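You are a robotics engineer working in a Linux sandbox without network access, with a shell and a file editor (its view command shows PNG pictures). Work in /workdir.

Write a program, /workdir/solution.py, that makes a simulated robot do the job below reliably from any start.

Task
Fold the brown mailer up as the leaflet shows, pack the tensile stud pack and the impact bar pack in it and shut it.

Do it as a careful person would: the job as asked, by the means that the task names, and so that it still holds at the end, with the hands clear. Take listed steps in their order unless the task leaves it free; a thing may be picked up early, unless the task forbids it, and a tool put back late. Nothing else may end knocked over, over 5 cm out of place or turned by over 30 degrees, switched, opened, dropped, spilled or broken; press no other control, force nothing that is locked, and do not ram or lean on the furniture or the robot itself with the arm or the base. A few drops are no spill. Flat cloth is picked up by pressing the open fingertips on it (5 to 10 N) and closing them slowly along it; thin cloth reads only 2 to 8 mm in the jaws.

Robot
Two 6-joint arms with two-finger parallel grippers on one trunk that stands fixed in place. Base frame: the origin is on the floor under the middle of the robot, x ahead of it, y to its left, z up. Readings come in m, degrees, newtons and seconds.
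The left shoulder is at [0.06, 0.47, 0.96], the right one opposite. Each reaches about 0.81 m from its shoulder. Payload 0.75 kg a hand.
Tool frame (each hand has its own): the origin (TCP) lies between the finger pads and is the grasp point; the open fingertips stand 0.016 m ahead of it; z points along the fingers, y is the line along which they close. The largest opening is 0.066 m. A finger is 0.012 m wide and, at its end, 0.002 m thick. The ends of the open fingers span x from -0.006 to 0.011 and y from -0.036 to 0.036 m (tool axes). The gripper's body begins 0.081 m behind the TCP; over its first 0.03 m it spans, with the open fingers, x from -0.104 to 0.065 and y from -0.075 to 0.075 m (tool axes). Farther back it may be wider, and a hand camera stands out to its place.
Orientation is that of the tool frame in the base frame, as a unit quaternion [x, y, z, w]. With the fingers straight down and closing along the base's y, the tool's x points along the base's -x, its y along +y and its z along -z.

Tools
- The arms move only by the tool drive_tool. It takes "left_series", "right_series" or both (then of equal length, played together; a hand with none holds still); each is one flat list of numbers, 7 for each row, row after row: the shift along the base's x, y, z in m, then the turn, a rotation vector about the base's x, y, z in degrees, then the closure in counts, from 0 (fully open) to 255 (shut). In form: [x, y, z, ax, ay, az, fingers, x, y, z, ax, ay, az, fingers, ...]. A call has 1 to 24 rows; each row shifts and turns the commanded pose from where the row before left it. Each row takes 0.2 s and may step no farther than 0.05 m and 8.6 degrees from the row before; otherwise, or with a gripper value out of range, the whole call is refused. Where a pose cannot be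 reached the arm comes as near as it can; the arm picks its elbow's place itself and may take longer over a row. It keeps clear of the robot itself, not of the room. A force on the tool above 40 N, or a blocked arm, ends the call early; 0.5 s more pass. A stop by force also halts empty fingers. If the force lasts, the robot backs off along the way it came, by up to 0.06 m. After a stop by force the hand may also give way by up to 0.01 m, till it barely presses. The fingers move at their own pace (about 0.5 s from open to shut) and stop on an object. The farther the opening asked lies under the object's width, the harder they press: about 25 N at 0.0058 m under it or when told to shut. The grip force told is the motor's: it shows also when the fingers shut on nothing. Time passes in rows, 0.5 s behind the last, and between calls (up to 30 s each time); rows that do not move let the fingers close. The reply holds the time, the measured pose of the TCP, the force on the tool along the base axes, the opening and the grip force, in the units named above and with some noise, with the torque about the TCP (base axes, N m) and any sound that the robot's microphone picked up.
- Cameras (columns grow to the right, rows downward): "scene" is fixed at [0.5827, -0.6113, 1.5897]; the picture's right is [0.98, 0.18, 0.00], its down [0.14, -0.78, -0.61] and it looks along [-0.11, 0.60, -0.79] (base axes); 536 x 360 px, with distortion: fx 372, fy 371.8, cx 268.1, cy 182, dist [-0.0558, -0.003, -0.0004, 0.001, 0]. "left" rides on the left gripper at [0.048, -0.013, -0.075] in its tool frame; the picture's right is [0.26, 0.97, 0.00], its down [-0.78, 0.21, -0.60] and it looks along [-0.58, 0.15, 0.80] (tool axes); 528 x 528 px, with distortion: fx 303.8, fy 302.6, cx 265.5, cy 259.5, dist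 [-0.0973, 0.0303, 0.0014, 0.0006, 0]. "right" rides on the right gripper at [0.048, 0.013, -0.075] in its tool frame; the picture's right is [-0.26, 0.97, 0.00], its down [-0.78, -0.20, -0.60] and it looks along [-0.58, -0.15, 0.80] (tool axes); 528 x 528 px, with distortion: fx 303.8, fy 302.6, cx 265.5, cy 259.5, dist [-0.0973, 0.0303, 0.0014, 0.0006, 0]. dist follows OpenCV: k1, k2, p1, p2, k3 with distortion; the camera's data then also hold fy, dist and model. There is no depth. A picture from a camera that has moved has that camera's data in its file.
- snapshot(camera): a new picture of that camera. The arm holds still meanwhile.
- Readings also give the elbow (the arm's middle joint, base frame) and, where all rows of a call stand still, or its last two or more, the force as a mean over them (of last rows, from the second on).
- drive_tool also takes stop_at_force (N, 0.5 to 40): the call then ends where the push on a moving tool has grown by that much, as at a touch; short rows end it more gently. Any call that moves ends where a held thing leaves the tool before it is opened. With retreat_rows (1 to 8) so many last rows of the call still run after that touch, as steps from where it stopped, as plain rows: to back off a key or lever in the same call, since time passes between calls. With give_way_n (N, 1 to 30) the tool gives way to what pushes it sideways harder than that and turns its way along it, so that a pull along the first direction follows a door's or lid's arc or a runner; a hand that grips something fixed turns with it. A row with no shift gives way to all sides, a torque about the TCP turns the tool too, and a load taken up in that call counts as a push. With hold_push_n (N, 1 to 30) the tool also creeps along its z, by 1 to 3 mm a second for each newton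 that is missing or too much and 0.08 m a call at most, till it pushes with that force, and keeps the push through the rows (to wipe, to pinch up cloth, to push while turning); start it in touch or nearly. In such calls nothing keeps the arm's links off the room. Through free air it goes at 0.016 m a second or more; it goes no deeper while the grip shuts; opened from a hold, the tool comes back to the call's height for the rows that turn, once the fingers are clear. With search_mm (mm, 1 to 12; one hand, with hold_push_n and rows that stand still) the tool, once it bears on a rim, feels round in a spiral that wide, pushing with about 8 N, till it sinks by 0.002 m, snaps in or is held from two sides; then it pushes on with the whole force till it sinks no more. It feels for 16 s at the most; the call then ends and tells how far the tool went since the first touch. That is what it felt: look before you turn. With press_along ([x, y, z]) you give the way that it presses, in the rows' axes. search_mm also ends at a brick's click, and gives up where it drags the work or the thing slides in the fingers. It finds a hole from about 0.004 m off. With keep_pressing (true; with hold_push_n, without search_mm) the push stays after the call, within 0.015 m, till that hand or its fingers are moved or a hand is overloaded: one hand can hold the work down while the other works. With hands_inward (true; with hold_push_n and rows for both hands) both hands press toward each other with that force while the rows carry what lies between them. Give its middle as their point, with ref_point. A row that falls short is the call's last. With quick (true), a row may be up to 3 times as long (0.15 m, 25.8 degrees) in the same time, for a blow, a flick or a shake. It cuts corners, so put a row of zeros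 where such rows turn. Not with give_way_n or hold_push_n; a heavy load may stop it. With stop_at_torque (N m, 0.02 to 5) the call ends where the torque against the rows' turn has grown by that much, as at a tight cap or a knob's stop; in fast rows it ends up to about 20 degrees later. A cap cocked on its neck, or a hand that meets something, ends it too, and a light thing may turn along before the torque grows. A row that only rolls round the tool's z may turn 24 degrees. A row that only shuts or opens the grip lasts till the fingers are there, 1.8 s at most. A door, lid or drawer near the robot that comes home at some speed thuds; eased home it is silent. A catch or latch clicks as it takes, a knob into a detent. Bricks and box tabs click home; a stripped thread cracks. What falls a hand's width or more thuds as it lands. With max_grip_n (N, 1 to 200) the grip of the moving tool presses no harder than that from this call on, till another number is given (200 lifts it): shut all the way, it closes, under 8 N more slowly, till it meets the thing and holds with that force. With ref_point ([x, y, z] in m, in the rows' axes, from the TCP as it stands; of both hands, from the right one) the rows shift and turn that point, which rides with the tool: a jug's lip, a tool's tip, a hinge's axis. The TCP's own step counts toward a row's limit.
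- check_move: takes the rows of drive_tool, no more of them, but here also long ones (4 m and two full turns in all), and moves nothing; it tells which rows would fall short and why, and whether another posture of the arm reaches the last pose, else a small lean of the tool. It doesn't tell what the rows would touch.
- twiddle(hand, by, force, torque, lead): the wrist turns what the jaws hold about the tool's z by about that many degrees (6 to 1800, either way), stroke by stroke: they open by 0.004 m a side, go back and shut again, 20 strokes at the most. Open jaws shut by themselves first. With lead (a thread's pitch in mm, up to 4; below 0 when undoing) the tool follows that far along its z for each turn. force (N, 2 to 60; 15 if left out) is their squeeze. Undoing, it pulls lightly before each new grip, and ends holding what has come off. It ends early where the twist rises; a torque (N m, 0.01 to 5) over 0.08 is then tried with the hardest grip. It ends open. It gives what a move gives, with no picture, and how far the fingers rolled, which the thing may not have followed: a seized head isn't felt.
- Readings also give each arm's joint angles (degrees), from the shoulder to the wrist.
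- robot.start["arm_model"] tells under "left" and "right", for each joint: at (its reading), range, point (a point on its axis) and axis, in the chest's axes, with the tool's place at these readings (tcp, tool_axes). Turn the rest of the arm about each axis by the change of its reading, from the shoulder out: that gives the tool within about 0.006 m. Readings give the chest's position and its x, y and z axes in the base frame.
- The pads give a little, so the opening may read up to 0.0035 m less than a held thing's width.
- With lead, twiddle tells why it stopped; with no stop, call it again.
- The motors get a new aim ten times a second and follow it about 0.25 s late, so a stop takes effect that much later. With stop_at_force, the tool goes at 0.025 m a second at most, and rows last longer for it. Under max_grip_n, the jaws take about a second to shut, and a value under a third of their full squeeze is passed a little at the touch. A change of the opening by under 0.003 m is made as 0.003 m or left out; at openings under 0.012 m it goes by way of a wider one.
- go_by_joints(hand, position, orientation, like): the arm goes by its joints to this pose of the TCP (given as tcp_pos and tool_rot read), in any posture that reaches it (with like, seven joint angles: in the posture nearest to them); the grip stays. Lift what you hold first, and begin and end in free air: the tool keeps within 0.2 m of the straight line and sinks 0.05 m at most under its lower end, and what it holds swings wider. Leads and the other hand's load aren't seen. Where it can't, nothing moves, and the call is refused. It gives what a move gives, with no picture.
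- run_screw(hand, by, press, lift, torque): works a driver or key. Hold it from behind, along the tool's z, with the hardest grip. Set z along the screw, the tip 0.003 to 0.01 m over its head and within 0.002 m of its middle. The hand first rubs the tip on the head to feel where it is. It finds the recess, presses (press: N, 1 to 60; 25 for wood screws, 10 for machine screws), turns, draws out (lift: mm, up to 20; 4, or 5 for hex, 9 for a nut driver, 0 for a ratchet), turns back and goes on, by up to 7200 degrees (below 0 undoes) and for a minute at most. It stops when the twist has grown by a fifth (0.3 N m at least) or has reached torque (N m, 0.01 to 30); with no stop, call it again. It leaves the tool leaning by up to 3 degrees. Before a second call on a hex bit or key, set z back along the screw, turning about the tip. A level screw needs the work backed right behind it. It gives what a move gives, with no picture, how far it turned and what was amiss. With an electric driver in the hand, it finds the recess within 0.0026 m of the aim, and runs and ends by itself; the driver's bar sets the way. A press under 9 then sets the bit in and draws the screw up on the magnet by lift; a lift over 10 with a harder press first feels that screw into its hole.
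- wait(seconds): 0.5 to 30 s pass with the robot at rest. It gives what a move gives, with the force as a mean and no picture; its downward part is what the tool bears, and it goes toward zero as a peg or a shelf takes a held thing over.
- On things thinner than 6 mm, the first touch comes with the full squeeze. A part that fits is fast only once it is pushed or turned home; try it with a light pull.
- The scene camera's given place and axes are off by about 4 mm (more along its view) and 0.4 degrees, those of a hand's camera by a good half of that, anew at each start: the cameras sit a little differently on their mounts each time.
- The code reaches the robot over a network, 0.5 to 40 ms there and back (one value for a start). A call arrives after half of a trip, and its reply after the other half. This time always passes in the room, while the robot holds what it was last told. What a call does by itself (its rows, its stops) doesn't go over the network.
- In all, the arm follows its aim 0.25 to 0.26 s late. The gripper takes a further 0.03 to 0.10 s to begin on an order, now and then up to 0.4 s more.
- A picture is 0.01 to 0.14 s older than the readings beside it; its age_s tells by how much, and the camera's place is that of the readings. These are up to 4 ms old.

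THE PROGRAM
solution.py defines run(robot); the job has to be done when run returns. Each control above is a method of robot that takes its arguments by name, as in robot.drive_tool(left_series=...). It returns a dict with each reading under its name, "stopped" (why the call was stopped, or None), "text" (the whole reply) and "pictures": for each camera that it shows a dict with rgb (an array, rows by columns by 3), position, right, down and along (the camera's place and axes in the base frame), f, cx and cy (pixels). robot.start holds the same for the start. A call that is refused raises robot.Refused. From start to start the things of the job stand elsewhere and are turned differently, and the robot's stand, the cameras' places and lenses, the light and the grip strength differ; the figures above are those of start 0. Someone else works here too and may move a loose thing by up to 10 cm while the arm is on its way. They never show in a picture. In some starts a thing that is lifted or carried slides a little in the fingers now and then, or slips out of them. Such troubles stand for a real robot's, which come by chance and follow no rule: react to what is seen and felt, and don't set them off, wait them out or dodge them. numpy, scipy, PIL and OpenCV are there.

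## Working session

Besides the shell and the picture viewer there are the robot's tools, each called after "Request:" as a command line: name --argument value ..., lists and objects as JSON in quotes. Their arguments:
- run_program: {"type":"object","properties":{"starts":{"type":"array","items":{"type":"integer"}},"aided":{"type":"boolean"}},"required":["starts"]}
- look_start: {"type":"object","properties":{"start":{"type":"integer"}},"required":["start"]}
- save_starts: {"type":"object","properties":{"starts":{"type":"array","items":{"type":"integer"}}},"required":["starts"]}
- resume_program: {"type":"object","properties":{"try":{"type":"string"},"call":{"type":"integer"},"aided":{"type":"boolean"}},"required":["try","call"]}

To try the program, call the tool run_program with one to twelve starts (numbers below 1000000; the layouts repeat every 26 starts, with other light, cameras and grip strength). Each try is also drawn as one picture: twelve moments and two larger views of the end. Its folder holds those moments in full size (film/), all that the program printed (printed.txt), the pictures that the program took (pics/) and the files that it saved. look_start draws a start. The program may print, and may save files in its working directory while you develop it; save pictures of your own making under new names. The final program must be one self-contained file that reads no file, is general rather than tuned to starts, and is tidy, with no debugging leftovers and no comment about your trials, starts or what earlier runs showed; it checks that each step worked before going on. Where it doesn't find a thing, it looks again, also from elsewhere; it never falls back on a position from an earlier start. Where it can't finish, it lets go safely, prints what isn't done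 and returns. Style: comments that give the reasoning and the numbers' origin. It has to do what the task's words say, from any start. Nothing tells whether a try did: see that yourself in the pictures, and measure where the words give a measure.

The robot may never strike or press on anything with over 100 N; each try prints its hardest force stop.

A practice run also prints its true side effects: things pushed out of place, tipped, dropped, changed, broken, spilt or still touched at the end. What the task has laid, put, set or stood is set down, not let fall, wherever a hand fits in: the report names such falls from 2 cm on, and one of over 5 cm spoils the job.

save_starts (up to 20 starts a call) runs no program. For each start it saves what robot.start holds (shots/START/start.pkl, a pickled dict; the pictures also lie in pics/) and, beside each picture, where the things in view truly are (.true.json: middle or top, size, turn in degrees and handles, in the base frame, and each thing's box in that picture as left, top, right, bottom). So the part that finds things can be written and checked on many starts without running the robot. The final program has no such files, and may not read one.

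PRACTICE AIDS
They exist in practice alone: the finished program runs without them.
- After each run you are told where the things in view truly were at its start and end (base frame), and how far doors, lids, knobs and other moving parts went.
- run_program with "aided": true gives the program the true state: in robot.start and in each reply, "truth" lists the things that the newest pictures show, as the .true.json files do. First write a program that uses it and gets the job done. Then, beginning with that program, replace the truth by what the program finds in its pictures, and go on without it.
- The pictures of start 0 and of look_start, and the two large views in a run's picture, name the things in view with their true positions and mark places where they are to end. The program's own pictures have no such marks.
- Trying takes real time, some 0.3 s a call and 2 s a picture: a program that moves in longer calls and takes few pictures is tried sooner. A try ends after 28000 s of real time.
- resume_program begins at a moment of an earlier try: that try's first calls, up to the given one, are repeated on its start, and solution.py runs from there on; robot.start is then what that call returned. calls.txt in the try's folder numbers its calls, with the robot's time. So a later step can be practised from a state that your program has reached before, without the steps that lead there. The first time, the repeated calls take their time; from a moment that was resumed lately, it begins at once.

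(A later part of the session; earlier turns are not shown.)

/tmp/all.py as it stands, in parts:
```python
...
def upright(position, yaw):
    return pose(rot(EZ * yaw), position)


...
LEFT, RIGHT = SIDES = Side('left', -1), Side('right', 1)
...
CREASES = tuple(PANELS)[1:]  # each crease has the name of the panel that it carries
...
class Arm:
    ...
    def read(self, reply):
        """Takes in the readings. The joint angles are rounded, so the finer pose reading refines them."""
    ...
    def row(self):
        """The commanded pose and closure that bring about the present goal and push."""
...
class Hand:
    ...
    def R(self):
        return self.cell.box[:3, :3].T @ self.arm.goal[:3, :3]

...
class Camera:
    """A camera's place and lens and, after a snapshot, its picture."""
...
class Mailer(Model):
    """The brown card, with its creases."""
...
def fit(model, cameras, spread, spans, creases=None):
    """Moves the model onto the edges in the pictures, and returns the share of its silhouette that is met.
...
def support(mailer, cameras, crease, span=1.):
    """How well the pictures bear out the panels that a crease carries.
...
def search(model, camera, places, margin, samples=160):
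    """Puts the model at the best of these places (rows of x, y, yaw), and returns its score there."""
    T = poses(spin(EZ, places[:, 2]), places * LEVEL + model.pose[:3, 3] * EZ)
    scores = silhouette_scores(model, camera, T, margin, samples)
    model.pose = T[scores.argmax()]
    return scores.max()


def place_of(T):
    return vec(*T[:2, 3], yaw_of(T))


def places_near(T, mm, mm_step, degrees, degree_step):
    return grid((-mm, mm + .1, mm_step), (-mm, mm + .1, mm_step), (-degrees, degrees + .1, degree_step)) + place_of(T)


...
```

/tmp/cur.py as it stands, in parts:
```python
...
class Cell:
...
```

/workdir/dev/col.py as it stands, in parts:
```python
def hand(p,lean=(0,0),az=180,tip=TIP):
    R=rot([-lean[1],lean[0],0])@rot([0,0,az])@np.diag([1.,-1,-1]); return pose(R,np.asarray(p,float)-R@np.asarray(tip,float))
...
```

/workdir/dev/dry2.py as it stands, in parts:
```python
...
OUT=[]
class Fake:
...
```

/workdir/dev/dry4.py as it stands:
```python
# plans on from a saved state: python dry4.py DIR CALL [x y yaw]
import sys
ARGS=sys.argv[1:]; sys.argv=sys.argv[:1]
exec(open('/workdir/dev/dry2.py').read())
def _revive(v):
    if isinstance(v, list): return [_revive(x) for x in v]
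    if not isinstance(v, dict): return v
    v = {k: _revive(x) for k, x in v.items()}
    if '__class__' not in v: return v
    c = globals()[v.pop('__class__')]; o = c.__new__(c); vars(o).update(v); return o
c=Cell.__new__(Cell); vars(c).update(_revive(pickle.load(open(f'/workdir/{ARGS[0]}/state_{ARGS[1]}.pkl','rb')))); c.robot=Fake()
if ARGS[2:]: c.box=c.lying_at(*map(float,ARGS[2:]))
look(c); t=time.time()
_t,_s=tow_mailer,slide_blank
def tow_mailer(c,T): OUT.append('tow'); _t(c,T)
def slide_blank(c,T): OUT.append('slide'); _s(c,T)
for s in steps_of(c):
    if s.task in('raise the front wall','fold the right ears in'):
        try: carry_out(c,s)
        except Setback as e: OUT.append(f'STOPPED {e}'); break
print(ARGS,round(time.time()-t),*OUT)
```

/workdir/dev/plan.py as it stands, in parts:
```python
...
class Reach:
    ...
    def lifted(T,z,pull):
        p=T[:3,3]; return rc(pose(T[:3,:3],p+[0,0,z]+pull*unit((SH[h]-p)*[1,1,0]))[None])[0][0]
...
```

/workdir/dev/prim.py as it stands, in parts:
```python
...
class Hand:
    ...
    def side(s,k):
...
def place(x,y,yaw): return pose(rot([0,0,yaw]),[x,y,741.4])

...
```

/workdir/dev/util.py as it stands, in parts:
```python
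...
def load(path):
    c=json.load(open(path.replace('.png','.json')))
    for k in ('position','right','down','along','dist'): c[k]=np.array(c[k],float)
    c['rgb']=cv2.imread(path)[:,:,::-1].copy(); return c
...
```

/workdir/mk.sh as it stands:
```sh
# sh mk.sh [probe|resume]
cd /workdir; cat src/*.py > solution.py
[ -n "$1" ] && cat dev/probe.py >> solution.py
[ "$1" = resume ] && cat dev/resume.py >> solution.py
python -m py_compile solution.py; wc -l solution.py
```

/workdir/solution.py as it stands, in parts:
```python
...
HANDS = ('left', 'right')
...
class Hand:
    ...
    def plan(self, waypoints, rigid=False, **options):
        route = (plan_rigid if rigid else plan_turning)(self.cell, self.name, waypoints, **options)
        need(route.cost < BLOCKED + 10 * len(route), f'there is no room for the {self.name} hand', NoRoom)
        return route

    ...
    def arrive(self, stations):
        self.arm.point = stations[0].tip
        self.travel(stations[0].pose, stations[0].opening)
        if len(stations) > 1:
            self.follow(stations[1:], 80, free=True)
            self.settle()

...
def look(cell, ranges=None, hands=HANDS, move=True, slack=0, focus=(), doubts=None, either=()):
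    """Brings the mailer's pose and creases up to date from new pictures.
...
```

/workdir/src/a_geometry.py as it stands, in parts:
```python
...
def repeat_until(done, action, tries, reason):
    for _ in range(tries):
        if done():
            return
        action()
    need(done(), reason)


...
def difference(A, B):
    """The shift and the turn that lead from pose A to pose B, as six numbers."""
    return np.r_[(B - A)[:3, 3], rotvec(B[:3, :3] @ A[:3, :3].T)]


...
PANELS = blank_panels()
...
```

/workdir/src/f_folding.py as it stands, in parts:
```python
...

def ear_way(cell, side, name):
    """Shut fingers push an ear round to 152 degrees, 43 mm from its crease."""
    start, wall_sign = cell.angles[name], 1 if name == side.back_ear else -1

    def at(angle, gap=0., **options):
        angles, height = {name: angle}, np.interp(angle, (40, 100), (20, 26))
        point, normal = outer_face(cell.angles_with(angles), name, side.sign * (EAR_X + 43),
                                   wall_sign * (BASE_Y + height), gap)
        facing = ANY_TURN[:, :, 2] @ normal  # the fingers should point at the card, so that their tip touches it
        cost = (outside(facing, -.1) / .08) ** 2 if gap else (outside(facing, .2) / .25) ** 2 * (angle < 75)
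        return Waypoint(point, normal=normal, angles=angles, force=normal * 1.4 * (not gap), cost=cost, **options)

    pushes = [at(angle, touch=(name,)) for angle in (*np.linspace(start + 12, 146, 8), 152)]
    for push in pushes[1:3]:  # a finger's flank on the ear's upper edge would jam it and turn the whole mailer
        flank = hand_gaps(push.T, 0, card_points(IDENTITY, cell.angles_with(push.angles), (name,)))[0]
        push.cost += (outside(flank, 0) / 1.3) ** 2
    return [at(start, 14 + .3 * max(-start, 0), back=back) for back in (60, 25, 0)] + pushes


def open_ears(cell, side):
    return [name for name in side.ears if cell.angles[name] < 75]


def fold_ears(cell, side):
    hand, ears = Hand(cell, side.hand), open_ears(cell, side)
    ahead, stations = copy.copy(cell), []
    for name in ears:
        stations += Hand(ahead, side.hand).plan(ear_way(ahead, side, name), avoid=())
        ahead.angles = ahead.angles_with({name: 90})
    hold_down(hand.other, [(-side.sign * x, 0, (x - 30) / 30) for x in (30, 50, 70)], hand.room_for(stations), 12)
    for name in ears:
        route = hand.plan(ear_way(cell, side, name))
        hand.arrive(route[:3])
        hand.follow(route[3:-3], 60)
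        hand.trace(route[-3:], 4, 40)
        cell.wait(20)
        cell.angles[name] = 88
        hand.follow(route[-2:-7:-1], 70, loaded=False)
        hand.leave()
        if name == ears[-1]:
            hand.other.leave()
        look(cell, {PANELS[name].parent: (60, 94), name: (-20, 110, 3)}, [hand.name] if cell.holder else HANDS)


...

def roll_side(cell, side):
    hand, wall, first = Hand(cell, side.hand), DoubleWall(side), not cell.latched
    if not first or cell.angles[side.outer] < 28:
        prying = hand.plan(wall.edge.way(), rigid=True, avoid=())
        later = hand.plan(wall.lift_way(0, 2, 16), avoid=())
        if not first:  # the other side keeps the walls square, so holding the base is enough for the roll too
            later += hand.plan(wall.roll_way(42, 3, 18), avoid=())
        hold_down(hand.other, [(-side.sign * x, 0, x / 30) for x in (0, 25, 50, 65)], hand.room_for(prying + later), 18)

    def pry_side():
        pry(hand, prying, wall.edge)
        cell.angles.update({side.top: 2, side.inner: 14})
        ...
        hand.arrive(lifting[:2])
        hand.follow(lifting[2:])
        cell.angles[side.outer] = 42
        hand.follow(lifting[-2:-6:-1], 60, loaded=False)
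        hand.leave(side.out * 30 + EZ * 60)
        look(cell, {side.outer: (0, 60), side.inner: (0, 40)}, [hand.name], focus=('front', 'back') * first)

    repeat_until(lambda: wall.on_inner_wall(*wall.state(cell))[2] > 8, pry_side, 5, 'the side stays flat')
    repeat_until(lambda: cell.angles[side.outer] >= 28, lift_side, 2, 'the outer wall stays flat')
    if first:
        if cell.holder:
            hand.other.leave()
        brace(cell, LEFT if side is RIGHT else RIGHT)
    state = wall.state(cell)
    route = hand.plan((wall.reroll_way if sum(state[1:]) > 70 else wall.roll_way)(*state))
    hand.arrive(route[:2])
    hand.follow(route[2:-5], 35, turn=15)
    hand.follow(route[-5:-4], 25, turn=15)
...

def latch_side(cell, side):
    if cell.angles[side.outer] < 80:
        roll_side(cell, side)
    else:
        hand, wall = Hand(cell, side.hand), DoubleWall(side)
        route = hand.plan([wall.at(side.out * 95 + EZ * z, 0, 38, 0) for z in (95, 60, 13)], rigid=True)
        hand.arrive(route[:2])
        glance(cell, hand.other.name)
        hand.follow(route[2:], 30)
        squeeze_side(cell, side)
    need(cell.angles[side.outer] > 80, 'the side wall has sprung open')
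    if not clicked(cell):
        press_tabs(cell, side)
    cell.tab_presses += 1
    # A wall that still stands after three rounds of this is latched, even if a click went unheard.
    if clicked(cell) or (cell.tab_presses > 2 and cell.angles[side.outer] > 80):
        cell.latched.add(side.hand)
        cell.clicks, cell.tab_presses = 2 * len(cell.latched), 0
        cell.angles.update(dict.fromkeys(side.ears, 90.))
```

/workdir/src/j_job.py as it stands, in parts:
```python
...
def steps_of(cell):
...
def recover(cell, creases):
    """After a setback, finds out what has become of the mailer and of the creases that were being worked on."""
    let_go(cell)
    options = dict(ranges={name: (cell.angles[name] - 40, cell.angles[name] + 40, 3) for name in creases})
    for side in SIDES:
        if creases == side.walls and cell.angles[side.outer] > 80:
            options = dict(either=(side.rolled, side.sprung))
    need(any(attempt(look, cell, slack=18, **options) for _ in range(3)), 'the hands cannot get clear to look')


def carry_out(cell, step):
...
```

View /workdir/view/e564.png

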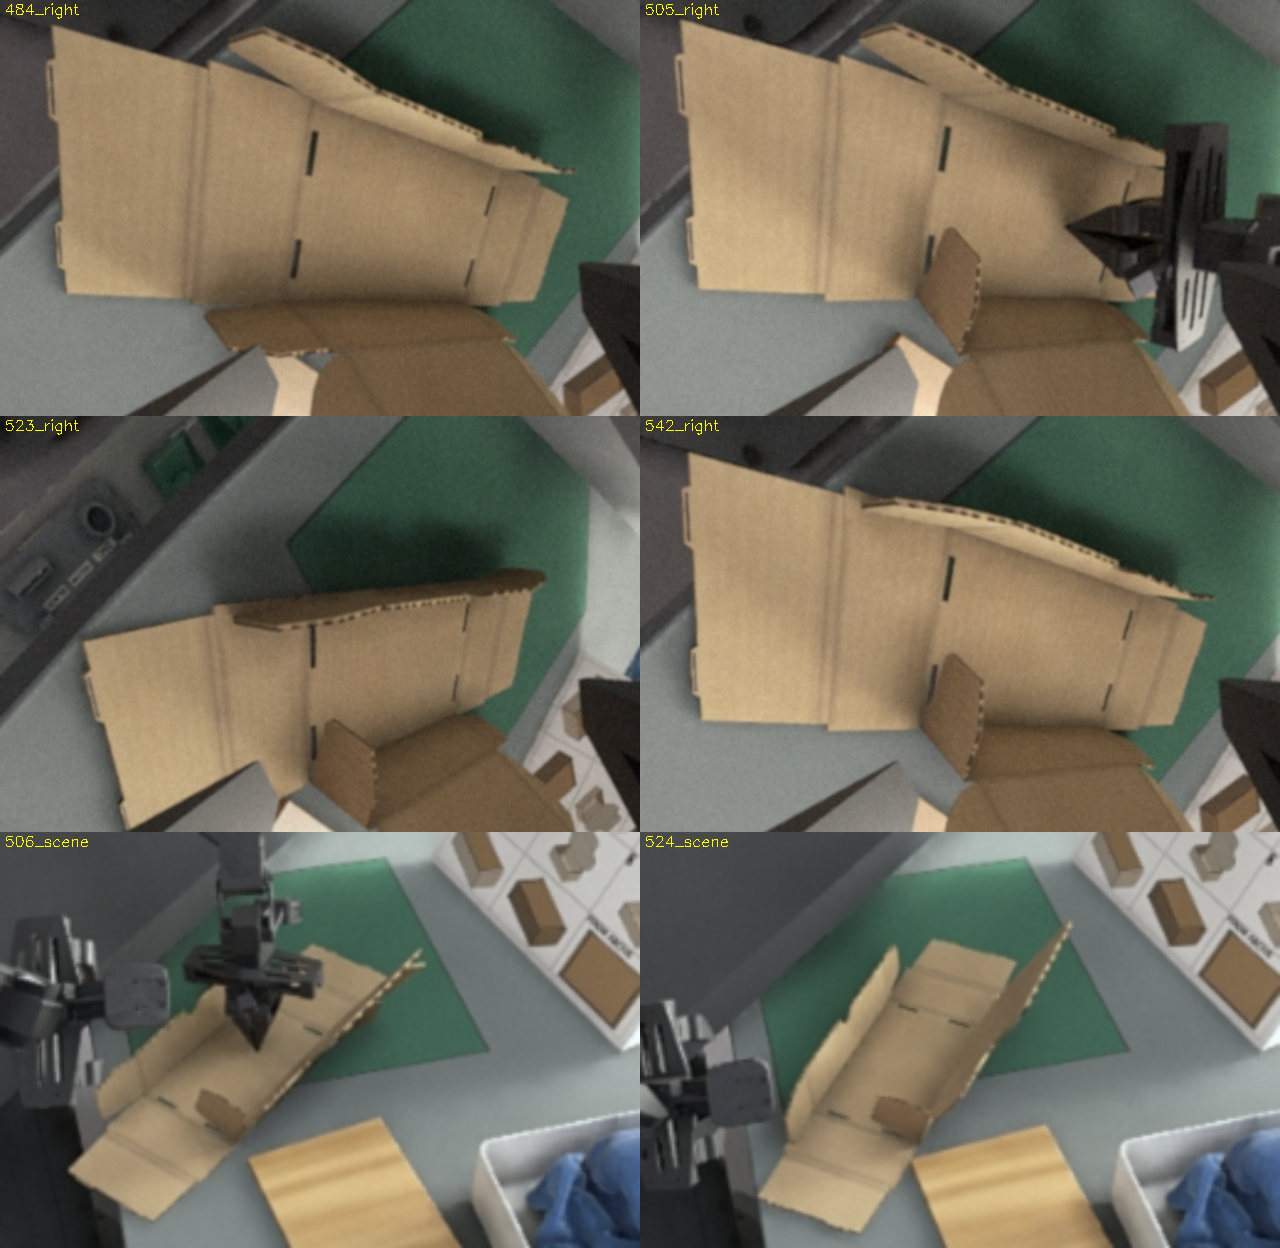

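```bash
cd /workdir; cat dev/relook.py | head -50; sed -n '/^class Mailer/,/^def /p' src/d_vision.py | head -70; sed -n '/^def seek_mailer(/,/^def /p' src/e_looking.py; cat dev/probe.py | head -80
```

```text
exec(open('/workdir/dev/off.py').read())
f=sys.argv[1]; cams,B0,ang,ranges,loose,slack,Bt,true=load('/workdir/runs/'+f)
M=Mailer(B0.copy(),dict(ang)); M.hidden=list(ranges); refine(M,cams,flat(10,3),(9,6,4,3),loose); M.hidden=[]
print({k:(round(true[k]),round(M.ang[k])) for k in ranges})
for n in HINGES:
    if n in ranges:
        A=np.arange(ranges[n][0],ranges[n][1]+.1,4); out=[]
        for t in A: M.ang[n]=t; out.append([round(support(M,[c],n)) for c in cams])
        print(n,*[f'{t:.0f}:{o}'.replace(' ','') for t,o in zip(A,out)]); scan(M,cams,n,*ranges[n])
ims=[]
for c in cams:
    im=np.ascontiguousarray(c.rgb[...,::-1]).copy(); m=sights(M,c)
    for u,r in zip(m['u'],m['rim']): cv2.circle(im,tuple(np.round(u).astype(int)),1,(0,255,0) if r else (255,0,0),-1)
    ims.append(cv2.copyMakeBorder(im,0,528-im.shape[0],0,0,0))
cv2.imwrite('/workdir/view/m.png',np.hstack(ims))
class Mailer(Model):
    """The brown card, with its creases."""
    creases = CREASES
    EDGES, MAP = blank_edges(), blank_map()
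    CARRIED = np.array([[crease in creases_under(name) for crease in CREASES] for name in PANELS])

    def __init__(self, T, angles=None):
        super().__init__(T, (1, -.5, -.5), .16)
        self.angles = dict(angles or dict.fromkeys(CREASES, 0.))
        self.unknown = []  # creases whose panels are left out for now

    def first_hits(self, T, eye, rays):
        """The nearest panel along each ray, and the multiple of the ray at which it is met."""
        origins = np.einsum('pji,pj->pi', T[:, :3, :3], eye - T[:, :3, 3])
        d = rays @ T[:, :3, :3]
        t = -origins[:, 2:] / np.where(abs(d[..., 2]) < 1e-9, 1e-9, d[..., 2])
        spots = np.clip(origins[:, None, :2] + t[..., None] * d[..., :2] + 350.5, 0, 699).astype(int)
        t = np.where((t > 0) & (self.MAP[spots[..., 1], spots[..., 0]] == np.arange(len(T))[:, None]), t, np.inf)
        return t.argmin(0), t.min(0)

    def edges(self, camera, crease=None):
        """The visible edges, of all panels or of those that one crease carries.

        Returns their points, their outward directions square to the line of sight, their tangents, whether they are on
        the silhouette, and their motion for a degree of each crease.
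        """
        T = np.array(list(panel_poses(self.angles, self.pose).values()))
        if crease:
            wanted = self.CARRIED[:, CREASES.index(crease)]
        else:
            wanted = ~self.CARRIED[:, [CREASES.index(name) for name in self.unknown]].any(1)
        points, normals, panel = (column[wanted[self.EDGES[2]]] for column in self.EDGES)
        R = T[panel, :3, :3]
        points, normals = np.einsum('nij,nj->ni', R, points) + T[panel, :3, 3], np.einsum('nij,nj->ni', R, normals)
        up, rays = R[:, :, 2], points - camera.eye
        far = norm(rays, axis=1)
        out = np.cross(np.cross(normals, up), rays)
        out *= (np.sign((out * normals).sum(1)) / (norm(out, axis=1) + 1e-9))[:, None]
        # An edge shows if a ray just inside it meets its own panel, and one just outside meets nothing, or card that
        # lies no nearer and is not simply the same surface going on.
        aside = out * np.maximum(3, 2.5 * far / camera.focal[0])[:, None]
        inner, inner_depth = self.first_hits(T, camera.eye, rays - aside)
        outer, outer_depth = self.first_hits(T, camera.eye, rays + aside)
        silhouette, behind = np.isinf(outer_depth), (outer_depth - 1) * far
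        flush = (abs((T[outer, :3, 2] * up).sum(1)) > .94) & (behind < 12)
        shows = (inner == panel) & np.isfinite(inner_depth) & (silhouette | ((behind > -6) & ~flush))
        points = (points + up * np.sign((out * up).sum(1))[:, None] * SKIN)[shows]
        axes = np.einsum('hij,hj->hi', T[1:, :3, :3], [PANELS[name].axis for name in CREASES])
        anchors = np.array([apply(t, PANELS[name].crease) for t, name in zip(T[1:], CREASES)])
        motion = np.cross(axes, points[:, None] - anchors) * np.radians(1. * self.CARRIED[panel[shows]])[..., None]
        return points, out[shows], np.cross(out[shows], points - camera.eye), silhouette[shows], motion


# Edge points in a picture: pixel, outward direction, on the silhouette?, and pixels outward per unit of each parameter.
Sights = namedtuple('Sights', 'pixels normals silhouette jacobian')


def sights(model, camera, crease=None):
def seek_mailer(cell, camera):
    """The mailer where a picture suggests it, up to twice as far from its known place as someone may move it."""
    mailer = Mailer(cell.box, cell.angles)
    search(mailer, camera, places_near(cell.box, 200, 10, 48, 6), 8, 120)
    search(mailer, camera, places_near(mailer.pose, 16, 4, 8, 2), 6)
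    return mailer


def look(cell, ranges=None, hands=HANDS, move=True, slack=0, focus=(), doubts=None, either=()):


# ---- development probe (not part of the final program) ----
import sys as _sys, pickle as _pickle, traceback as _tb, time as _time
_S = dict(n=0, truth={}, t=0, log=open('log.txt', 'a'))
def _log(*a): print(*a, file=_S['log'], flush=True)
def _who():
    f = _sys._getframe(2); out = []
    while f and len(out) < 3:
        if f.f_code.co_name not in ('drive', 'move', 'to', 'follow', '_drive', '_call', 'call', 'attempt', 'repeat_until', '<lambda>', '_carry_out', 'carry_out', 'run', '<module>', '<genexpr>', '<listcomp>') and f.f_code.co_filename == _log.__code__.co_filename:
            out.append(f'{f.f_code.co_name}:{f.f_lineno}')
        f = f.f_back
    return '<'.join(out)
_call0 = Cell.call
def _call(self, control, **k):
    r = _call0(self, control, **k); _S['n'] += 1; _S['t'] = r.get('time', _S['t'])
    for t in r.get('truth', []): _S['truth'][t['name']] = t
    odd = [l for l in r['text'].split('\n') if l.startswith('heard') or 'out of reach' in l]
    if r.get('stopped') or odd: _log('  !!', _S['n'], r.get('stopped'), *[l[:200] for l in odd])
    if control == 'drive_tool':
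        _log(_S['n'], _who(), *[f"{h[0]} {Hand(self, h).point.round(1)} e{(Hand(self, h).point - Hand(self, h).aim).round(1)} F{Hand(self, h).force.round(1)} w{self.arms[h].opening:.0f}" for h in HANDS if h + '_series' in k])
    return r
Cell.call = _call
def _state(cell):
    out = f"box {place_of(cell.box).round(1)} " + ' '.join(f"{''.join(w[0] for w in n.split()) if ' ' in n else n}={a:.0f}" for n, a in cell.angles.items() if abs(a) > 3)
    m = _S['truth'].get('brown mailer')
    if m: out += f"\n      TRUE {(np.array(m['centre'][:2]) * 1000).round(1)} {m['yaw']} tilt {m['tilt']} " + ' '.join(f"{n[13:]}={t['now']:.0f}" for n, t in _S['truth'].items() if n.startswith('brown mailer') and 'now' in t and abs(t['now']) > 3)
    return out
_look0 = look
def look(cell, *a, **k): _look0(cell, *a, **k); _log('  look', _S['n'], _state(cell))
_fit0 = fit
def fit(model, *a, **k):
    r = _fit0(model, *a, **k); who = _sys._getframe(1).f_code.co_name
    if who in ('fitted', 'track'): _log('    share', who, round(float(r), 2), getattr(model, 'edges_seen', None), place_of(model.pose).round(1))
    return r
_see0 = see_pack
def see_pack(cell, pack):
    _see0(cell, pack); t = _S['truth'].get(pack.name)
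    _log('  see', pack.name[:3], pack.centre.round(), round(yaw_of(pack.pose)), 'in box', apply(inverse(cell.box), pack.centre).round(), 'mat', apply(inverse(cell.mat), pack.centre).round(), 'board', place_of(cell.board).round(), t and ('TRUE', (np.array(t['centre']) * 1000).round(), t['yaw'], t['tilt']))
_hand0 = see_at_hand
def see_at_hand(cell, pack):
    T = pack.pose; ok = _hand0(cell, pack); _log('  at hand', ok, difference(T, pack.pose).round(1)); return ok
_choose0 = choose_move
def choose_move(cell, pack):
    m = _choose0(cell, pack); _log('move', m.kind, m.pack.name[:3], round(m.cost), m.goal[:3, 3].round(), round(yaw_of(m.goal))); return m
_recover0 = recover
def recover(cell, creases):
    e = _sys.exc_info(); _log('FAILED', _S['n'], e[1], [f'{f.name}:{f.lineno}' for f in _tb.extract_tb(e[2])][1:]); _recover0(cell, creases)
_letgo0 = let_go
def let_go(cell):
    e = _sys.exc_info()
    if e[0] and not issubclass(e[0], Setback): _log('CRASH', _tb.format_exc())
    _letgo0(cell)
_carry_out0 = carry_out
def carry_out(cell, step):
    def action(c): _log('=====', step.task, 'call', _S['n'], 't', round(_S['t'])); step.action(c)
    try:
        with open(f"state_{_S['n']}.pkl", 'wb') as f: f.write(_pickle.dumps(_plain({k: v for k, v in vars(cell).items() if k != 'robot'})))
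        _log('MARK', step.task, 'call', _S['n'], 't', round(_S['t']))
    except Exception as e: _log('no state', e)
    _carry_out0(cell, step._replace(action=action)); _log('DONE' if step.done() else 'SKIPPED', step.task)
def _plain(v):
    if isinstance(v, dict): return {k: _plain(x) for k, x in v.items()}
    if isinstance(v, list): return [_plain(x) for x in v]
    if isinstance(v, (Arm, Chain, Camera, Pack)): return {'__class__': type(v).__name__, **_plain(vars(v))}
    return v
def _revive(v):
    if isinstance(v, list): return [_revive(x) for x in v]
    if not isinstance(v, dict): return v
    v = {k: _revive(x) for k, x in v.items()}
    if '__class__' not in v: return v
    c = globals()[v.pop('__class__')]; o = c.__new__(c); vars(o).update(v); return o
```

```bash
cd /workdir; cat > dev/ear.py <<'E'
# support curve of an ear in saved pictures: python ear.py DIR "pics" x y yaw front back lid rfe rbe
import sys,glob,json,os,numpy as np
exec(compile(''.join(open(f).read() for f in sorted(glob.glob('/workdir/src/*.py'))),'all.py','exec'))
def cam(path):
    j=json.load(open(path[:-4]+'.json')); j['rgb']=cv2.imread(path)[...,::-1]
    c=Camera(j); c.image=cv2.GaussianBlur(j['rgb'].astype(np.float32),(0,0),.7); c.hand=None if 'scene' in path else 'x'; return c
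def study(d,names,place,angles,ear=RIGHT.front_ear):
    A={**dict.fromkeys(CREASES,0.),**angles}; tiles=[]; total=0; grid_=np.arange(-20,111,10)
    for n in names:
        c=cam(f'{d}/pics/{n}.png'); best=None
        for dz in (0,-12,12):
            M=Mailer(upright((*place[:2],741+dz),place[2]),A); M.unknown=[ear]
            search(M,c,places_near(M.pose,50,7,15,3),7); search(M,c,places_near(M.pose,8,2,4,1),5)
            fit(M,[c],(10,10,10,3,3,3),(12,9,6,4,3),dict(front=5,back=5,lid=5)); s=fit(M,[c],(4,4,4,1,1,1),(4,3,2),dict.fromkeys(CREASES,3))
            if not best or s>best[0]: best=s,M
        s,M=best; M.unknown=[]; row=[]
        for a in grid_:
            v=[]
            for b in (-3,0,3): M.angles[ear]=a+b; v.append(support(M,[c],ear))
            row.append(max(v))
        total=total+np.array(row); print(n,f'fit {s:.2f}',place_of(M.pose).round(),*[f'{a}:{v:.0f}' for a,v in zip(grid_,row)])
    print('  SUM',*[f'{a}:{v:.0f}' for a,v in zip(grid_,total)])
if __name__=='__main__':
    d='/workdir/runs/123_start564'; R,L=RIGHT,LEFT
    a=dict(front=80,back=68,lid=-15); a[R.back_ear]=90
    study(d,['522_left','523_right','524_scene'],(340,40,-82),a)
    study(d,['541_left','542_right','543_scene'],(340,30,-92),a)
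    a.update({L.back_ear:90,L.front_ear:90,R.inner:12,R.top:8,'front':72})
    study(d,['638_left','639_right','640_scene'],(345,15,-93),a)
    a.update({R.top:17})
    study(d,['852_left','853_right','854_scene'],(345,11,-93),a)
E
OMP_NUM_THREADS=1 timeout 300 python dev/ear.py; python3 - <<'E'
import re,glob
# how far does the mailer turn between looks while ears are being folded, in good runs?
for d in sorted(glob.glob('/workdir/runs/11[3567]_*')+glob.glob('/workdir/runs/12[12]_*')):
    try: L=open(d+'/log.txt').read().splitlines()
    except: continue
    on=False; last=None; out=[]
    for l in L:
        if l.startswith('====='): on='ears' in l
        if l.startswith(('DONE','SKIPPED','FAILED')): on=False
        m=re.match(r'  look \d+ box \[\s*(\S+)\s+(\S+)\s+(\S+?)\s*\](.*)',l)
        if m:
            y=float(m.group(3))
            if on and last is not None: out.append(round(y-last))
            last=y
    print(d.split('/')[-1][4:],out,end='; ')
E
```

```text
522_left fit 0.76 [363.  36. -76.] -20:0 -10:-11 0:8 10:9 20:2 30:-1 40:-4 50:-3 60:-5 70:-3 80:-3 90:-2 100:-2 110:-4
523_right fit 0.68 [353.  56. -81.] -20:-23 -10:2 0:15 10:12 20:5 30:2 40:-1 50:-2 60:-2 70:-1 80:0 90:-4 100:-4 110:-3
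524_scene fit 0.88 [363.  65. -82.] -20:-9 -10:2 0:7 10:6 20:3 30:0 40:0 50:-1 60:0 70:1 80:1 90:-1 100:-2 110:-1
  SUM -20:-32 -10:-6 0:30 10:27 20:9 30:1 40:-5 50:-5 60:-7 70:-3 80:-2 90:-8 100:-8 110:-9
541_left fit 0.78 [357.  32. -88.] -20:-33 -10:0 0:12 10:17 20:7 30:0 40:-5 50:-5 60:-4 70:-3 80:-0 90:0 100:-1 110:-0
542_right fit 0.74 [341.  53. -93.] -20:-32 -10:-21 0:17 10:16 20:0 30:-5 40:-6 50:-7 60:-8 70:-8 80:-5 90:-4 100:-7 110:-9
543_scene fit 0.87 [340.  71. -94.] -20:-6 -10:6 0:7 10:7 20:4 30:1 40:0 50:0 60:0 70:1 80:1 90:-1 100:-1 110:-1
  SUM -20:-71 -10:-15 0:36 10:40 20:11 30:-3 40:-11 50:-12 60:-12 70:-11 80:-5 90:-5 100:-9 110:-10
638_left fit 0.79 [338.  32. -88.] -20:0 -10:-7 0:16 10:17 20:4 30:1 40:-3 50:-4 60:-5 70:-5 80:-2 90:2 100:2 110:-1
639_right fit 0.79 [339.  53. -93.] -20:-27 -10:-28 0:13 10:16 20:0 30:-5 40:-9 50:-8 60:-8 70:-7 80:-7 90:-10 100:-11 110:-10
640_scene fit 0.89 [353.  54. -94.] -20:-17 -10:-17 0:-16 10:-13 20:-9 30:-0 40:4 50:0 60:1 70:2 80:3 90:3 100:1 110:1
  SUM -20:-44 -10:-52 0:13 10:19 20:-5 30:-4 40:-8 50:-12 60:-12 70:-10 80:-6 90:-6 100:-8 110:-10
852_left fit 0.78 [354. -17. -87.] -20:-3 -10:5 0:17 10:15 20:3 30:1 40:-2 50:-3 60:-6 70:-5 80:-4 90:-0 100:3 110:-0
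853_right fit 0.79 [336.   5. -92.] -20:-21 -10:-26 0:9 10:17 20:0 30:-3 40:-9 50:-10 60:-9 70:-7 80:-7 90:-10 100:-11 110:-10
854_scene fit 0.90 [343.  18. -94.] -20:-11 -10:-11 0:-10 10:-8 20:3 30:5 40:4 50:1 60:0 70:-0 80:-0 90:-2 100:-3 110:-2
  SUM -20:-34 -10:-31 0:15 10:24 20:6 30:2 40:-7 50:-13 60:-15 70:-12 80:-11 90:-12 100:-11 110:-13
start178 [0, 0, 0, 0]; start179 [0, 0, 0, 0]; start180 [0, 0, 0, 0]; start181 [0, 0, 0, 0]; start182 [0, 0, 0, 0]; start183 [0, 0, 0, 0]; start184 [0, 0, 0, 0]; start185 [0, 0, 0, 0]; start186 [0, 0, 0]; start187 [0, 0, 0, 0]; start188 [0, 0, 0, 0]; start189 [0, 0, 0, 0]; start190 [0, 0, 0, 0]; start191 [0, 0, 0, 0]; start192 [0, 0, 0, 0]; start193 [0, 0, 0, 0]; start194 [0, 0, 0, 0]; start195 [0, 0, 0, 0]; start196 [0, 0, 0, 0]; start197 [0, 0, 0, 0]; start198 [0, 0, 0, 0]; start199 [0, 0, 0, 0]; start200 []; start201 [0, 0, 0, 0]; start202 [0, 0, 0, 0]; start203 [0, 0, 0, 0]; start204 [0, 0, 0, 0]; start205 [0, 0, 0, 0]; start206 [0, 0, 0, 0]; start207 [0, 0, 0, 0]; start211 [0, 0, 0, 0]; start212 [0, 0, 0, 0]; start213 [0, 0, 0, 0]; start224 [0, 8, -8, 0, 0, 0]; start226 [0, 11, -7, 0, 0, 0]; start252 []; start208 [0, 0, 0, 0]; start209 [0, 0, 0, 0]; start210 [0, 0, 0, 0]; start214 [0, 0, 0, 0]; start215 [0, 0, 0, 0]; start216 [0, 0, 0, 0]; start217 [0, 0, 0, 0]; start218 [0, 0, 0, 0]; start219 [0, 0, 0, 0]; start232 [0, 0, 0, 0]; start278 [0, 4, 0, 0]; start304 [0, 12, -12, 0, 0, 0]; start330 [0, 10, -10, 0, 0, 0]; start356 [0, -1, 0, 0]; start263 [0, 12, -8, 0, 0, 0]; start265 [0, 0, 0, 0]; start267 [0, 0, 0, 0]; start276 [0, 11, -8, 0, 0, 0]; start277 [0, 0, 0, 0]; start336 [0, 0, 0, 0]; start408 [2, 0]; start434 [0, 11, -11, 0, 0, 0]; start460 [0, 10, -10, 0, 0, 0]; start486 [0, 13, -13, 1, 0, 0, 0]; start512 [0, 11, -8, 0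, 0, 0]; start538 [0, 6, 0, 0, 0]; 
```

```bash
cd /workdir; grep -n "=====\|FAILED\|  look\|!!" runs/122_start538/log.txt | awk -F: '$1>480' | cut -c1-170 | head -70; echo; grep -n "=====\|FAILED\|  look\|!!" runs/122_start434/log.txt | sed -n '/raise the back/,/roll the left/p' | cut -c1-170
```

```text
498:  look 556 box [230.4  92.6 -51.1] front=11 back=70 lid=-10 lbe=-6 rfe=-3
519:  look 576 box [290.1 183.5 -61.9] front=11 back=68 lid=-12 lbe=-4 rfe=-4
533:  look 592 box [309.1 195.4 -64.9] front=11 back=68 lid=-13 lw=-4 rfe=-3
547:  look 608 box [317.5 204.4 -66.7] front=11 back=67 lid=-13 lw=-3 rfe=-4
568:  look 631 box [332.9 215.1 -69.4] front=14 back=65 lid=-12 lw=-5 rfe=-4
569:===== raise the front wall call 631 t 1154
603:  look 668 box [334.7 216.5 -68.6] front=83 back=66 lid=-14 lfe=-3 rfe=-4
621:  look 686 box [322.5 166.9 -81.8] front=83 back=65 lid=-14 lfe=-5 lw=-4 rfe=-3
641:  look 708 box [341.4 118.5 -93.1] front=82 back=64 lid=-13 lfe=-5 rfe=-3
656:  look 725 box [341.9  66.7 -94. ] front=81 back=65 lid=-14 lfe=-4 rfe=-4
657:===== fold the right ears in call 725 t 1368
676:  look 746 box [343.1  67.4 -94.1] front=81 back=56 lid=-13 lfe=-4 rfe=-4 rbe=88
691:  look 763 box [351.5  73.2 -87.7] front=84 back=55 lid=-13 lfe=-5 rbe=89
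692:===== fold the right ears in call 763 t 1476
713:  look 787 box [352.   72.6 -87.6] front=74 back=55 lid=-12 lfe=-4 rfe=93 rbe=89
716:===== fold the left ears in call 787 t 1534
742:  look 815 box [350.3  72.9 -87.8] front=76 back=54 lid=-12 lfe=-4 lbe=90 rfe=92 rbe=90 row=-4
760:  look 835 box [351.7  72.  -87.6] front=73 back=54 lid=-12 lfe=90 lbe=91 rfe=92 rbe=90 rwt=3
763:===== roll the right wall in call 835 t 1667
787:  look 860 box [353.3  72.2 -87.8] front=73 back=54 lid=-12 lfe=90 lbe=91 rfe=92 rbe=89 riw=20
798:  look 871 box [353.6  72.6 -87.9] front=72 back=54 lid=-11 lfe=91 lbe=91 rfe=91 rbe=89 row=42 riw=19
806:  look 879 box [352.9  72.3 -87.8] front=73 back=54 lid=-11 lfe=92 lbe=91 rfe=91 rbe=89 row=42 riw=19
810:  look 883 box [352.3  72.4 -87.6] front=79 back=80 lid=-14 lfe=92 lbe=91 rfe=91 rbe=89 row=41 riw=19
814:  look 887 box [353.4  72.9 -88.3] front=81 back=86 lid=-14 lfe=93 lbe=91 rfe=90 rbe=89 row=41 riw=19
818:  look 891 box [353.5  73.  -88.2] front=81 back=89 lid=-14 lfe=94 lbe=92 rfe=89 rbe=89 row=41 riw=19
851:  look 925 box [354.1  83.  -83.2] front=84 back=66 lid=-12 lfe=93 lbe=91 rfe=89 rbe=89 row=51 rwt=55 riw=56
852:FAILED 925 the side wall has sprung open ['action:3648', 'latch_side:2383', 'need:41']
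861:  look 935 box [354.7  82.4 -83.1] front=85 back=67 lid=-13 lfe=92 lbe=90 rfe=90 rbe=89 row=51 rwt=55 riw=55
862:===== roll the right wall in call 935 t 1818
871:  look 944 box [356.7  83.4 -83.1] front=85 back=67 lid=-13 lfe=92 lbe=90 rfe=89 rbe=89 row=51 rwt=55 riw=55
875:  look 948 box [356.   83.5 -83. ] front=83 back=84 lid=-14 tuck=3 lfe=93 lbe=91 rfe=89 rbe=89 row=50 rwt=56 riw=55
879:  look 952 box [355.6  83.7 -83. ] front=86 back=87 lid=-14 tuck=4 lfe=94 lbe=91 rfe=89 rbe=89 row=50 rwt=56 riw=55
910:  look 984 box [359.6  97.8 -79.3] front=85 back=67 lid=-14 tuck=4 lfe=93 lbe=91 rfe=89 rbe=89 row=50 rwt=56 riw=54
911:FAILED 984 the side wall has sprung open ['action:3648', 'latch_side:2383', 'need:41']
920:  look 994 box [360.   98.8 -79.5] front=84 back=67 lid=-14 tuck=5 lfe=93 lbe=92 rfe=91 rbe=88 row=50 rwt=60 riw=51
940:  look 1016 box [344.4  62.9 -93.2] front=84 back=65 lid=-13 tuck=5 lfe=92 lbe=92 rfe=90 rbe=89 row=51 rwt=60 riw=51
941:===== roll the right wall in call 1016 t 1935
951:  look 1026 box [346.1  62.8 -93.3] front=85 back=66 lid=-14 tuck=4 lfe=92 lbe=92 rfe=90 rbe=89 row=51 rwt=59 riw=51
955:  look 1030 box [345.5  63.4 -93.3] front=82 back=84 lid=-15 tuck=4 lfe=93 lbe=92 rfe=90 rbe=88 row=50 rwt=59 riw=52
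959:  look 1034 box [346.1  64.1 -93.3] front=87 back=87 lid=-14 lfe=93 lbe=92 rfe=90 rbe=88 row=50 rwt=59 riw=52
991:  look 1067 box [357.9  76.1 -88.4] front=84 back=68 lid=-14 lfe=93 lbe=90 rfe=90 rbe=88 row=51 rwt=55 riw=54
992:FAILED 1067 the side wall has sprung open ['action:3648', 'latch_side:2383', 'need:41']
1001:  look 1077 box [356.9  77.6 -88.5] front=85 back=67 lid=-13 tuck=4 lfe=92 lbe=90 rfe=91 rbe=88 row=50 rwt=53 riw=57
1019:  look 1097 box [344.9  30.1 -93.4] front=85 back=65 lid=-14 tuck=3 lfe=92 lbe=89 rfe=91 rbe=89 row=51 rwt=53 riw=57
1020:===== roll the right wall in call 1097 t 2049
1026:  look 1103 box [346.9  29.1 -93.3] front=86 back=66 lid=-14 tuck=3 lfe=92 lbe=89 rfe=91 rbe=88 row=51 rwt=53 riw=57
1030:  look 1107 box [346.6  29.8 -93.3] front=83 back=85 lid=-14 lfe=93 lbe=90 rfe=90 rbe=88 row=51 rwt=52 riw=57
1034:  look 1111 box [346.7  29.8 -93.3] front=86 back=86 lid=-14 lfe=93 lbe=90 rfe=90 rbe=88 row=51 rwt=52 riw=57
1066:  look 1144 box [375.9  57.5 -92.3] front=83 back=67 lid=-13 lfe=92 lbe=89 lwt=3 rfe=90 rbe=88 row=51 rwt=55 riw=55
1067:FAILED 1144 the side wall has sprung open ['action:3648', 'latch_side:2383', 'need:41']
1076:  look 1154 box [374.9  58.5 -92.5] front=85 back=66 lid=-12 lfe=89 lbe=88 lwt=3 liw=3 rfe=91 rbe=88 row=51 rwt=55 riw=56
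1094:  look 1174 box [343.2  26.7 -93.7] front=85 back=65 lid=-13 lfe=88 lbe=88 lwt=4 liw=3 rfe=91 rbe=88 row=51 rwt=55 riw=56
1095:===== roll the right wall in call 1174 t 2160
1103:  look 1182 box [344.7  25.8 -93.4] front=85 back=66 lid=-13 lfe=89 lbe=88 lwt=4 liw=3 rfe=91 rbe=88 row=51 rwt=55 riw=56
1107:  look 1186 box [344.8  26.1 -93.5] front=81 back=85 lid=-15 lfe=89 lbe=88 lwt=3 liw=3 rfe=91 rbe=88 row=51 rwt=55 riw=56
1111:  look 1190 box [344.5  26.8 -93.5] front=86 back=87 lid=-14 lfe=90 lbe=89 lwt=3 rfe=91 rbe=88 row=50 rwt=55 riw=56
1141:  look 1221 box [355.1  35.  -88.6] front=84 back=67 lid=-14 lfe=90 lbe=87 lwt=3 liw=3 rfe=91 rbe=88 row=51 rwt=55 riw=55
1142:FAILED 1221 the side wall has sprung open ['action:3648', 'latch_side:2383', 'need:41']
1151:  look 1231 box [354.3  35.3 -88.7] front=85 back=67 lid=-13 lfe=90 lbe=87 lwt=3 liw=3 rfe=91 rbe=88 row=51 rwt=55 riw=56

201:===== raise the back wall call 246 t 427
235:  look 281 box [243.  117.9 -44.1] front=10 back=7
255:  look 301 box [243. 118. -44.] front=12 back=26
284:  look 332 box [236.5 114.1 -40.8] front=12 back=81 lid=-16 lbe=-18 rbe=-13
302:  look 350 box [332.3 220.5 -69.6] front=11 back=81 lid=-18 tuck=3 lbe=-18 lw=-5 rbe=-13
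303:===== raise the front wall call 350 t 628
332:  !! 381 stopped in row 2 (right hand): the held thing left the tool; the commanded pose is now the measured one
341:  look 392 box [332.3 220.6 -69.4] front=85 back=81 lid=-18 tuck=3 lfe=-12 lbe=-17 lw=-8 rfe=-11 rbe=-14
361:  look 412 box [323.6 146.7 -89.6] front=85 back=80 lid=-19 lfe=-12 lbe=-18 lw=-16 rfe=-10 rbe=-13
378:  look 431 box [345.   57.9 -93.7] front=84 back=79 lid=-18 lfe=-12 lbe=-18 lw=-21 rfe=-11 rbe=-13
379:===== fold the right ears in call 431 t 822
401:  look 455 box [345.4  58.3 -93.7] front=84 back=73 lid=-17 lfe=-12 lbe=-19 lw=-20 rfe=-12 rbe=91
416:  look 472 box [359.4  66.7 -82.4] front=85 back=76 lid=-18 lfe=-12 lbe=-19 lw=-21 rfe=5 rbe=92
434:  look 492 box [345.   75.2 -93.3] front=84 back=77 lid=-18 lfe=-12 lbe=-18 lw=-21 rfe=3 rbe=92
435:===== fold the right ears in call 492 t 971
460:  look 520 box [345.6  75.  -93.3] front=76 back=78 lid=-19 lfe=-12 lbe=-19 lw=-21 rfe=90 rbe=92
463:===== fold the left ears in call 520 t 1038
489:  look 548 box [344.8  74.6 -93.5] front=77 back=68 lid=-18 lfe=-12 lbe=88 lw=-21 rfe=89 rbe=92
507:  look 568 box [345.   74.5 -93.4] front=76 back=67 lid=-17 lfe=93 lbe=89 lw=-21 rfe=89 rbe=92
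510:===== roll the right wall in call 568 t 1162
533:  look 592 box [345.9  73.4 -93.5] front=76 back=67 lid=-18 lfe=93 lbe=90 lw=-21 rfe=88 rbe=92 riw=14
543:  look 602 box [346.4  74.  -93.1] front=76 back=68 lid=-18 lfe=93 lbe=90 lw=-21 rfe=87 rbe=92 row=44 riw=13
554:  look 613 box [346.   74.5 -93.2] front=78 back=68 lid=-19 lfe=94 lbe=91 lw=-21 rfe=86 rbe=93 row=43 rwt=3 riw=14
558:  look 617 box [345.5  74.2 -93.2] front=86 back=86 lid=-21 lfe=94 lbe=91 lw=-21 rfe=86 rbe=93 row=43 rwt=3 riw=14
588:  look 648 box [356.1 112.5 -93.1] front=86 back=83 lid=-20 lfe=93 lbe=90 lw=-21 rfe=86 rbe=93 row=89 rwt=80 riw=99
595:  !! 655 None heard: click, click
602:  look 662 box [355.7 112.2 -93.2] front=87 back=87 lid=-20 lfe=92 lbe=90 lw=-21 rfe=84 rbe=93 row=89 rwt=81 riw=99
605:===== roll the left wall in call 662 t 1314
```

```bash
cd /workdir; sed -n '/^def difference/,/^def /p' src/a_geometry.py | head -8; python3 - <<'E'
def sub(p,old,new):
    s=open(p).read(); assert s.count(old)==1,(p,old,s.count(old)); open(p,'w').write(s.replace(old,new))
f='src/f_folding.py'
sub(f,'''def ear_way(cell, side, name):
''','''EAR_RANGE = -20, 110, 3  # from bent slightly outward to past its place


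def ear_way(cell, side, name):
''')
sub(f,'''def open_ears(cell, side):
    return [name for name in side.ears if cell.angles[name] < 75]
''','''def open_ears(cell, side, below=75):
    return [name for name in side.ears if cell.angles[name] < below]


def see_ear(cell, side, name):
    look(cell, {PANELS[name].parent: (60, 94), name: EAR_RANGE}, [side.hand] if cell.holder else HANDS)
''')
sub(f,'''        route = hand.plan(ear_way(cell, side, name))
        hand.arrive(route[:3])
''','''        route, box, start = hand.plan(ear_way(cell, side, name)), cell.box, cell.angles[name]
        hand.arrive(route[:3])
''')
sub(f,'''        look(cell, {PANELS[name].parent: (60, 94), name: (-20, 110, 3)}, [hand.name] if cell.holder else HANDS)
''','''        see_ear(cell, side, name)
        # A push that has swung the mailer round can hardly have folded the ear too, so that needs a second look.
        if norm(difference(box, cell.box)[3:]) > 5 and cell.angles[name] > 45:
            cell.angles[name] = start
            see_ear(cell, side, name)
''')
sub(f,'''    if not first or cell.angles[side.outer] < 28:
''','''    if not first or not lifted(cell, side):
''')
sub(f,'''    repeat_until(lambda: cell.angles[side.outer] >= 28, lift_side, 2, 'the outer wall stays flat')
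''','''    repeat_until(partial(lifted, cell, side), lift_side, 2, 'the outer wall stays flat')
''')
sub(f,'''def roll_side(cell, side):
''','''def lifted(cell, side):
    return cell.angles[side.outer] >= 28  # raised to the vertical, it springs back to about 42 degrees


def roll_side(cell, side):
''')
sub(f,'''def latch_side(cell, side):
    if cell.angles[side.outer] < 80:
''','''def latch_side(cell, side):
    if not lifted(cell, side) and open_ears(cell, side, 45):  # an ear that sticks out pins the wall down
        return fold_ears(cell, side)
    if cell.angles[side.outer] < 80:
''')
j='src/j_job.py'
sub(j,'''        if creases == side.walls and cell.angles[side.outer] > 80:
            options = dict(either=(side.rolled, side.sprung))
''','''        if creases == side.walls and cell.angles[side.outer] > 80:
            options = dict(either=(side.rolled, side.sprung))
        elif creases == side.ears or (creases == side.walls and not lifted(cell, side)):
            options['ranges'].update(dict.fromkeys(side.ears, EAR_RANGE))
''')
E
sh mk.sh; python -m py_compile solution.py && echo compiled; awk 'length>120' solution.py | wc -l; grep -n "lifted\|see_ear\|EAR_RANGE\|open_ears" solution.py; grep -n "^Side\|^class Side" -A14 src/a_geometry.py | head -40; diff -r old/src17 src
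```

```text
def difference(A, B):
    """The shift and the turn that lead from pose A to pose B, as six numbers."""
    return np.r_[(B - A)[:3, 3], rotvec(B[:3, :3] @ A[:3, :3].T)]


def between(A, B, share):
3611 solution.py
compiled
0
2134:EAR_RANGE = -20, 110, 3  # from bent slightly outward to past its place
2156:def open_ears(cell, side, below=75):
2160:def see_ear(cell, side, name):
2161:    look(cell, {PANELS[name].parent: (60, 94), name: EAR_RANGE}, [side.hand] if cell.holder else HANDS)
2165:    hand, ears = Hand(cell, side.hand), open_ears(cell, side)
2182:        see_ear(cell, side, name)
2186:            see_ear(cell, side, name)
2304:def lifted(cell, side):
2310:    if not first or not lifted(cell, side):
2332:    repeat_until(partial(lifted, cell, side), lift_side, 2, 'the outer wall stays flat')
2389:    if not lifted(cell, side) and open_ears(cell, side, 45):  # an ear that sticks out pins the wall down
2541:        ways = [(side.hand, ear_way(ahead, side, name)) for side in SIDES for name in open_ears(ahead, side)]
3525:                   lambda side=side: not open_ears(cell, side), 'sides', side.ears) for side in (RIGHT, LEFT)]
3561:        elif creases == side.ears or (creases == side.walls and not lifted(cell, side)):
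3562:            options['ranges'].update(dict.fromkeys(side.ears, EAR_RANGE))
209:class Side:
210-    """The left or right end of the mailer, with its panels' names and the hand that folds it."""
211-
212-    def __init__(self, hand, sign):
213-        self.hand, self.sign, self.out = hand, sign, sign * EX
214-        self.front_ear, self.back_ear, self.wing = hand + ' front ear', hand + ' back ear', hand + ' wing'
215-        self.ears = (self.back_ear, self.front_ear)
216-        self.walls = self.outer, self.top, self.inner = hand + ' outer wall', hand + ' wall top', hand + ' inner wall'
217-        # The double wall's three creases when it is rolled in, and when it has sprung open again.
218-        self.rolled = dict(zip(self.walls, (90., 81., 99.)))
219-        self.sprung = dict(zip(self.walls, (50., 55., 48.)))
220-
221-
222-LEFT, RIGHT = SIDES = Side('left', -1), Side('right', 1)
223-
diff -r old/src17/f_folding.py src/f_folding.py
414a415,417
> EAR_RANGE = -20, 110, 3  # from bent slightly outward to past its place
> 
> 
434,435c437,442
< def open_ears(cell, side):
<     return [name for name in side.ears if cell.angles[name] < 75]
---
> def open_ears(cell, side, below=75):
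>     return [name for name in side.ears if cell.angles[name] < below]
> 
> 
> def see_ear(cell, side, name):
>     look(cell, {PANELS[name].parent: (60, 94), name: EAR_RANGE}, [side.hand] if cell.holder else HANDS)
446c453
<         route = hand.plan(ear_way(cell, side, name))
---
>         route, box, start = hand.plan(ear_way(cell, side, name)), cell.box, cell.angles[name]
456c463,467
<         look(cell, {PANELS[name].parent: (60, 94), name: (-20, 110, 3)}, [hand.name] if cell.holder else HANDS)
---
>         see_ear(cell, side, name)
>         # A push that has swung the mailer round can hardly have folded the ear too, so that needs a second look.
>         if norm(difference(box, cell.box)[3:]) > 5 and cell.angles[name] > 45:
>             cell.angles[name] = start
>             see_ear(cell, side, name)
573a585,588
> def lifted(cell, side):
>     return cell.angles[side.outer] >= 28  # raised to the vertical, it springs back to about 42 degrees
> 
> 
576c591
<     if not first or cell.angles[side.outer] < 28:
---
>     if not first or not lifted(cell, side):
598c613
<     repeat_until(lambda: cell.angles[side.outer] >= 28, lift_side, 2, 'the outer wall stays flat')
---
>     repeat_until(partial(lifted, cell, side), lift_side, 2, 'the outer wall stays flat')
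654a670,671
>     if not lifted(cell, side) and open_ears(cell, side, 45):  # an ear that sticks out pins the wall down
>         return fold_ears(cell, side)
diff -r old/src17/j_job.py src/j_job.py
61a62,63
>         elif creases == side.ears or (creases == side.walls and not lifted(cell, side)):
>             options['ranges'].update(dict.fromkeys(side.ears, EAR_RANGE))
```

```bash
cd /workdir; cat > dev/dry6.py <<'E'
# plans the recovery from an ear that was wrongly taken as folded, from a saved state
import sys
ARGS=sys.argv[1:]; sys.argv=sys.argv[:1]
exec(open('/workdir/dev/dry4.py').read().split('c=Cell.__new__')[0].replace("ARGS=sys.argv[1:]; sys.argv=sys.argv[:1]",""))
c=Cell.__new__(Cell); vars(c).update(_revive(pickle.load(open(f'/workdir/{ARGS[0]}/state_{ARGS[1]}.pkl','rb')))); c.robot=Fake()
look(c); TRUE=[6]; _look=look
def look(cell,ranges=None,*a,**k):
    _look(cell,ranges,*a,**k)
    if ranges and RIGHT.front_ear in ranges: cell.angles[RIGHT.front_ear]=TRUE[0]; OUT.append(f'ear{TRUE[0]}')
    if ranges and RIGHT.outer in ranges and TRUE[0]<45: cell.angles[RIGHT.outer]=0
_fe=fold_ears
def fold_ears(cell,side): OUT.append('refold'); TRUE[0]=90; _fe(cell,side)
for s in steps_of(c):
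    if s.task=='roll the right wall in':
        try: carry_out(c,s); OUT.append('done')
        except Setback as e: OUT.append(f'STOPPED {e}')
print(*OUT, c.latched)
E
export OMP_NUM_THREADS=1; (timeout 250 python dev/dry6.py runs/122_start434 568 2>&1 | tail -4) & (timeout 250 python dev/dry2.py 3 2>&1 | tail -3); wait
```

```text
FAIL(the outer wall stays flat ['latch_side', 'roll_side', 'repeat_until']) ear6 refold ear90 done {'right'}
3 ok 79 aside-t15 in-t32 nudge-i53 aside-i3 in-i12 >(336,157,-42) [loosen] >(345,177,-61) [front] >(343,119,-91) [sides] roll_side:171 roll_side:178 >(374,54,-87) [close] in-t26 in-i9
```

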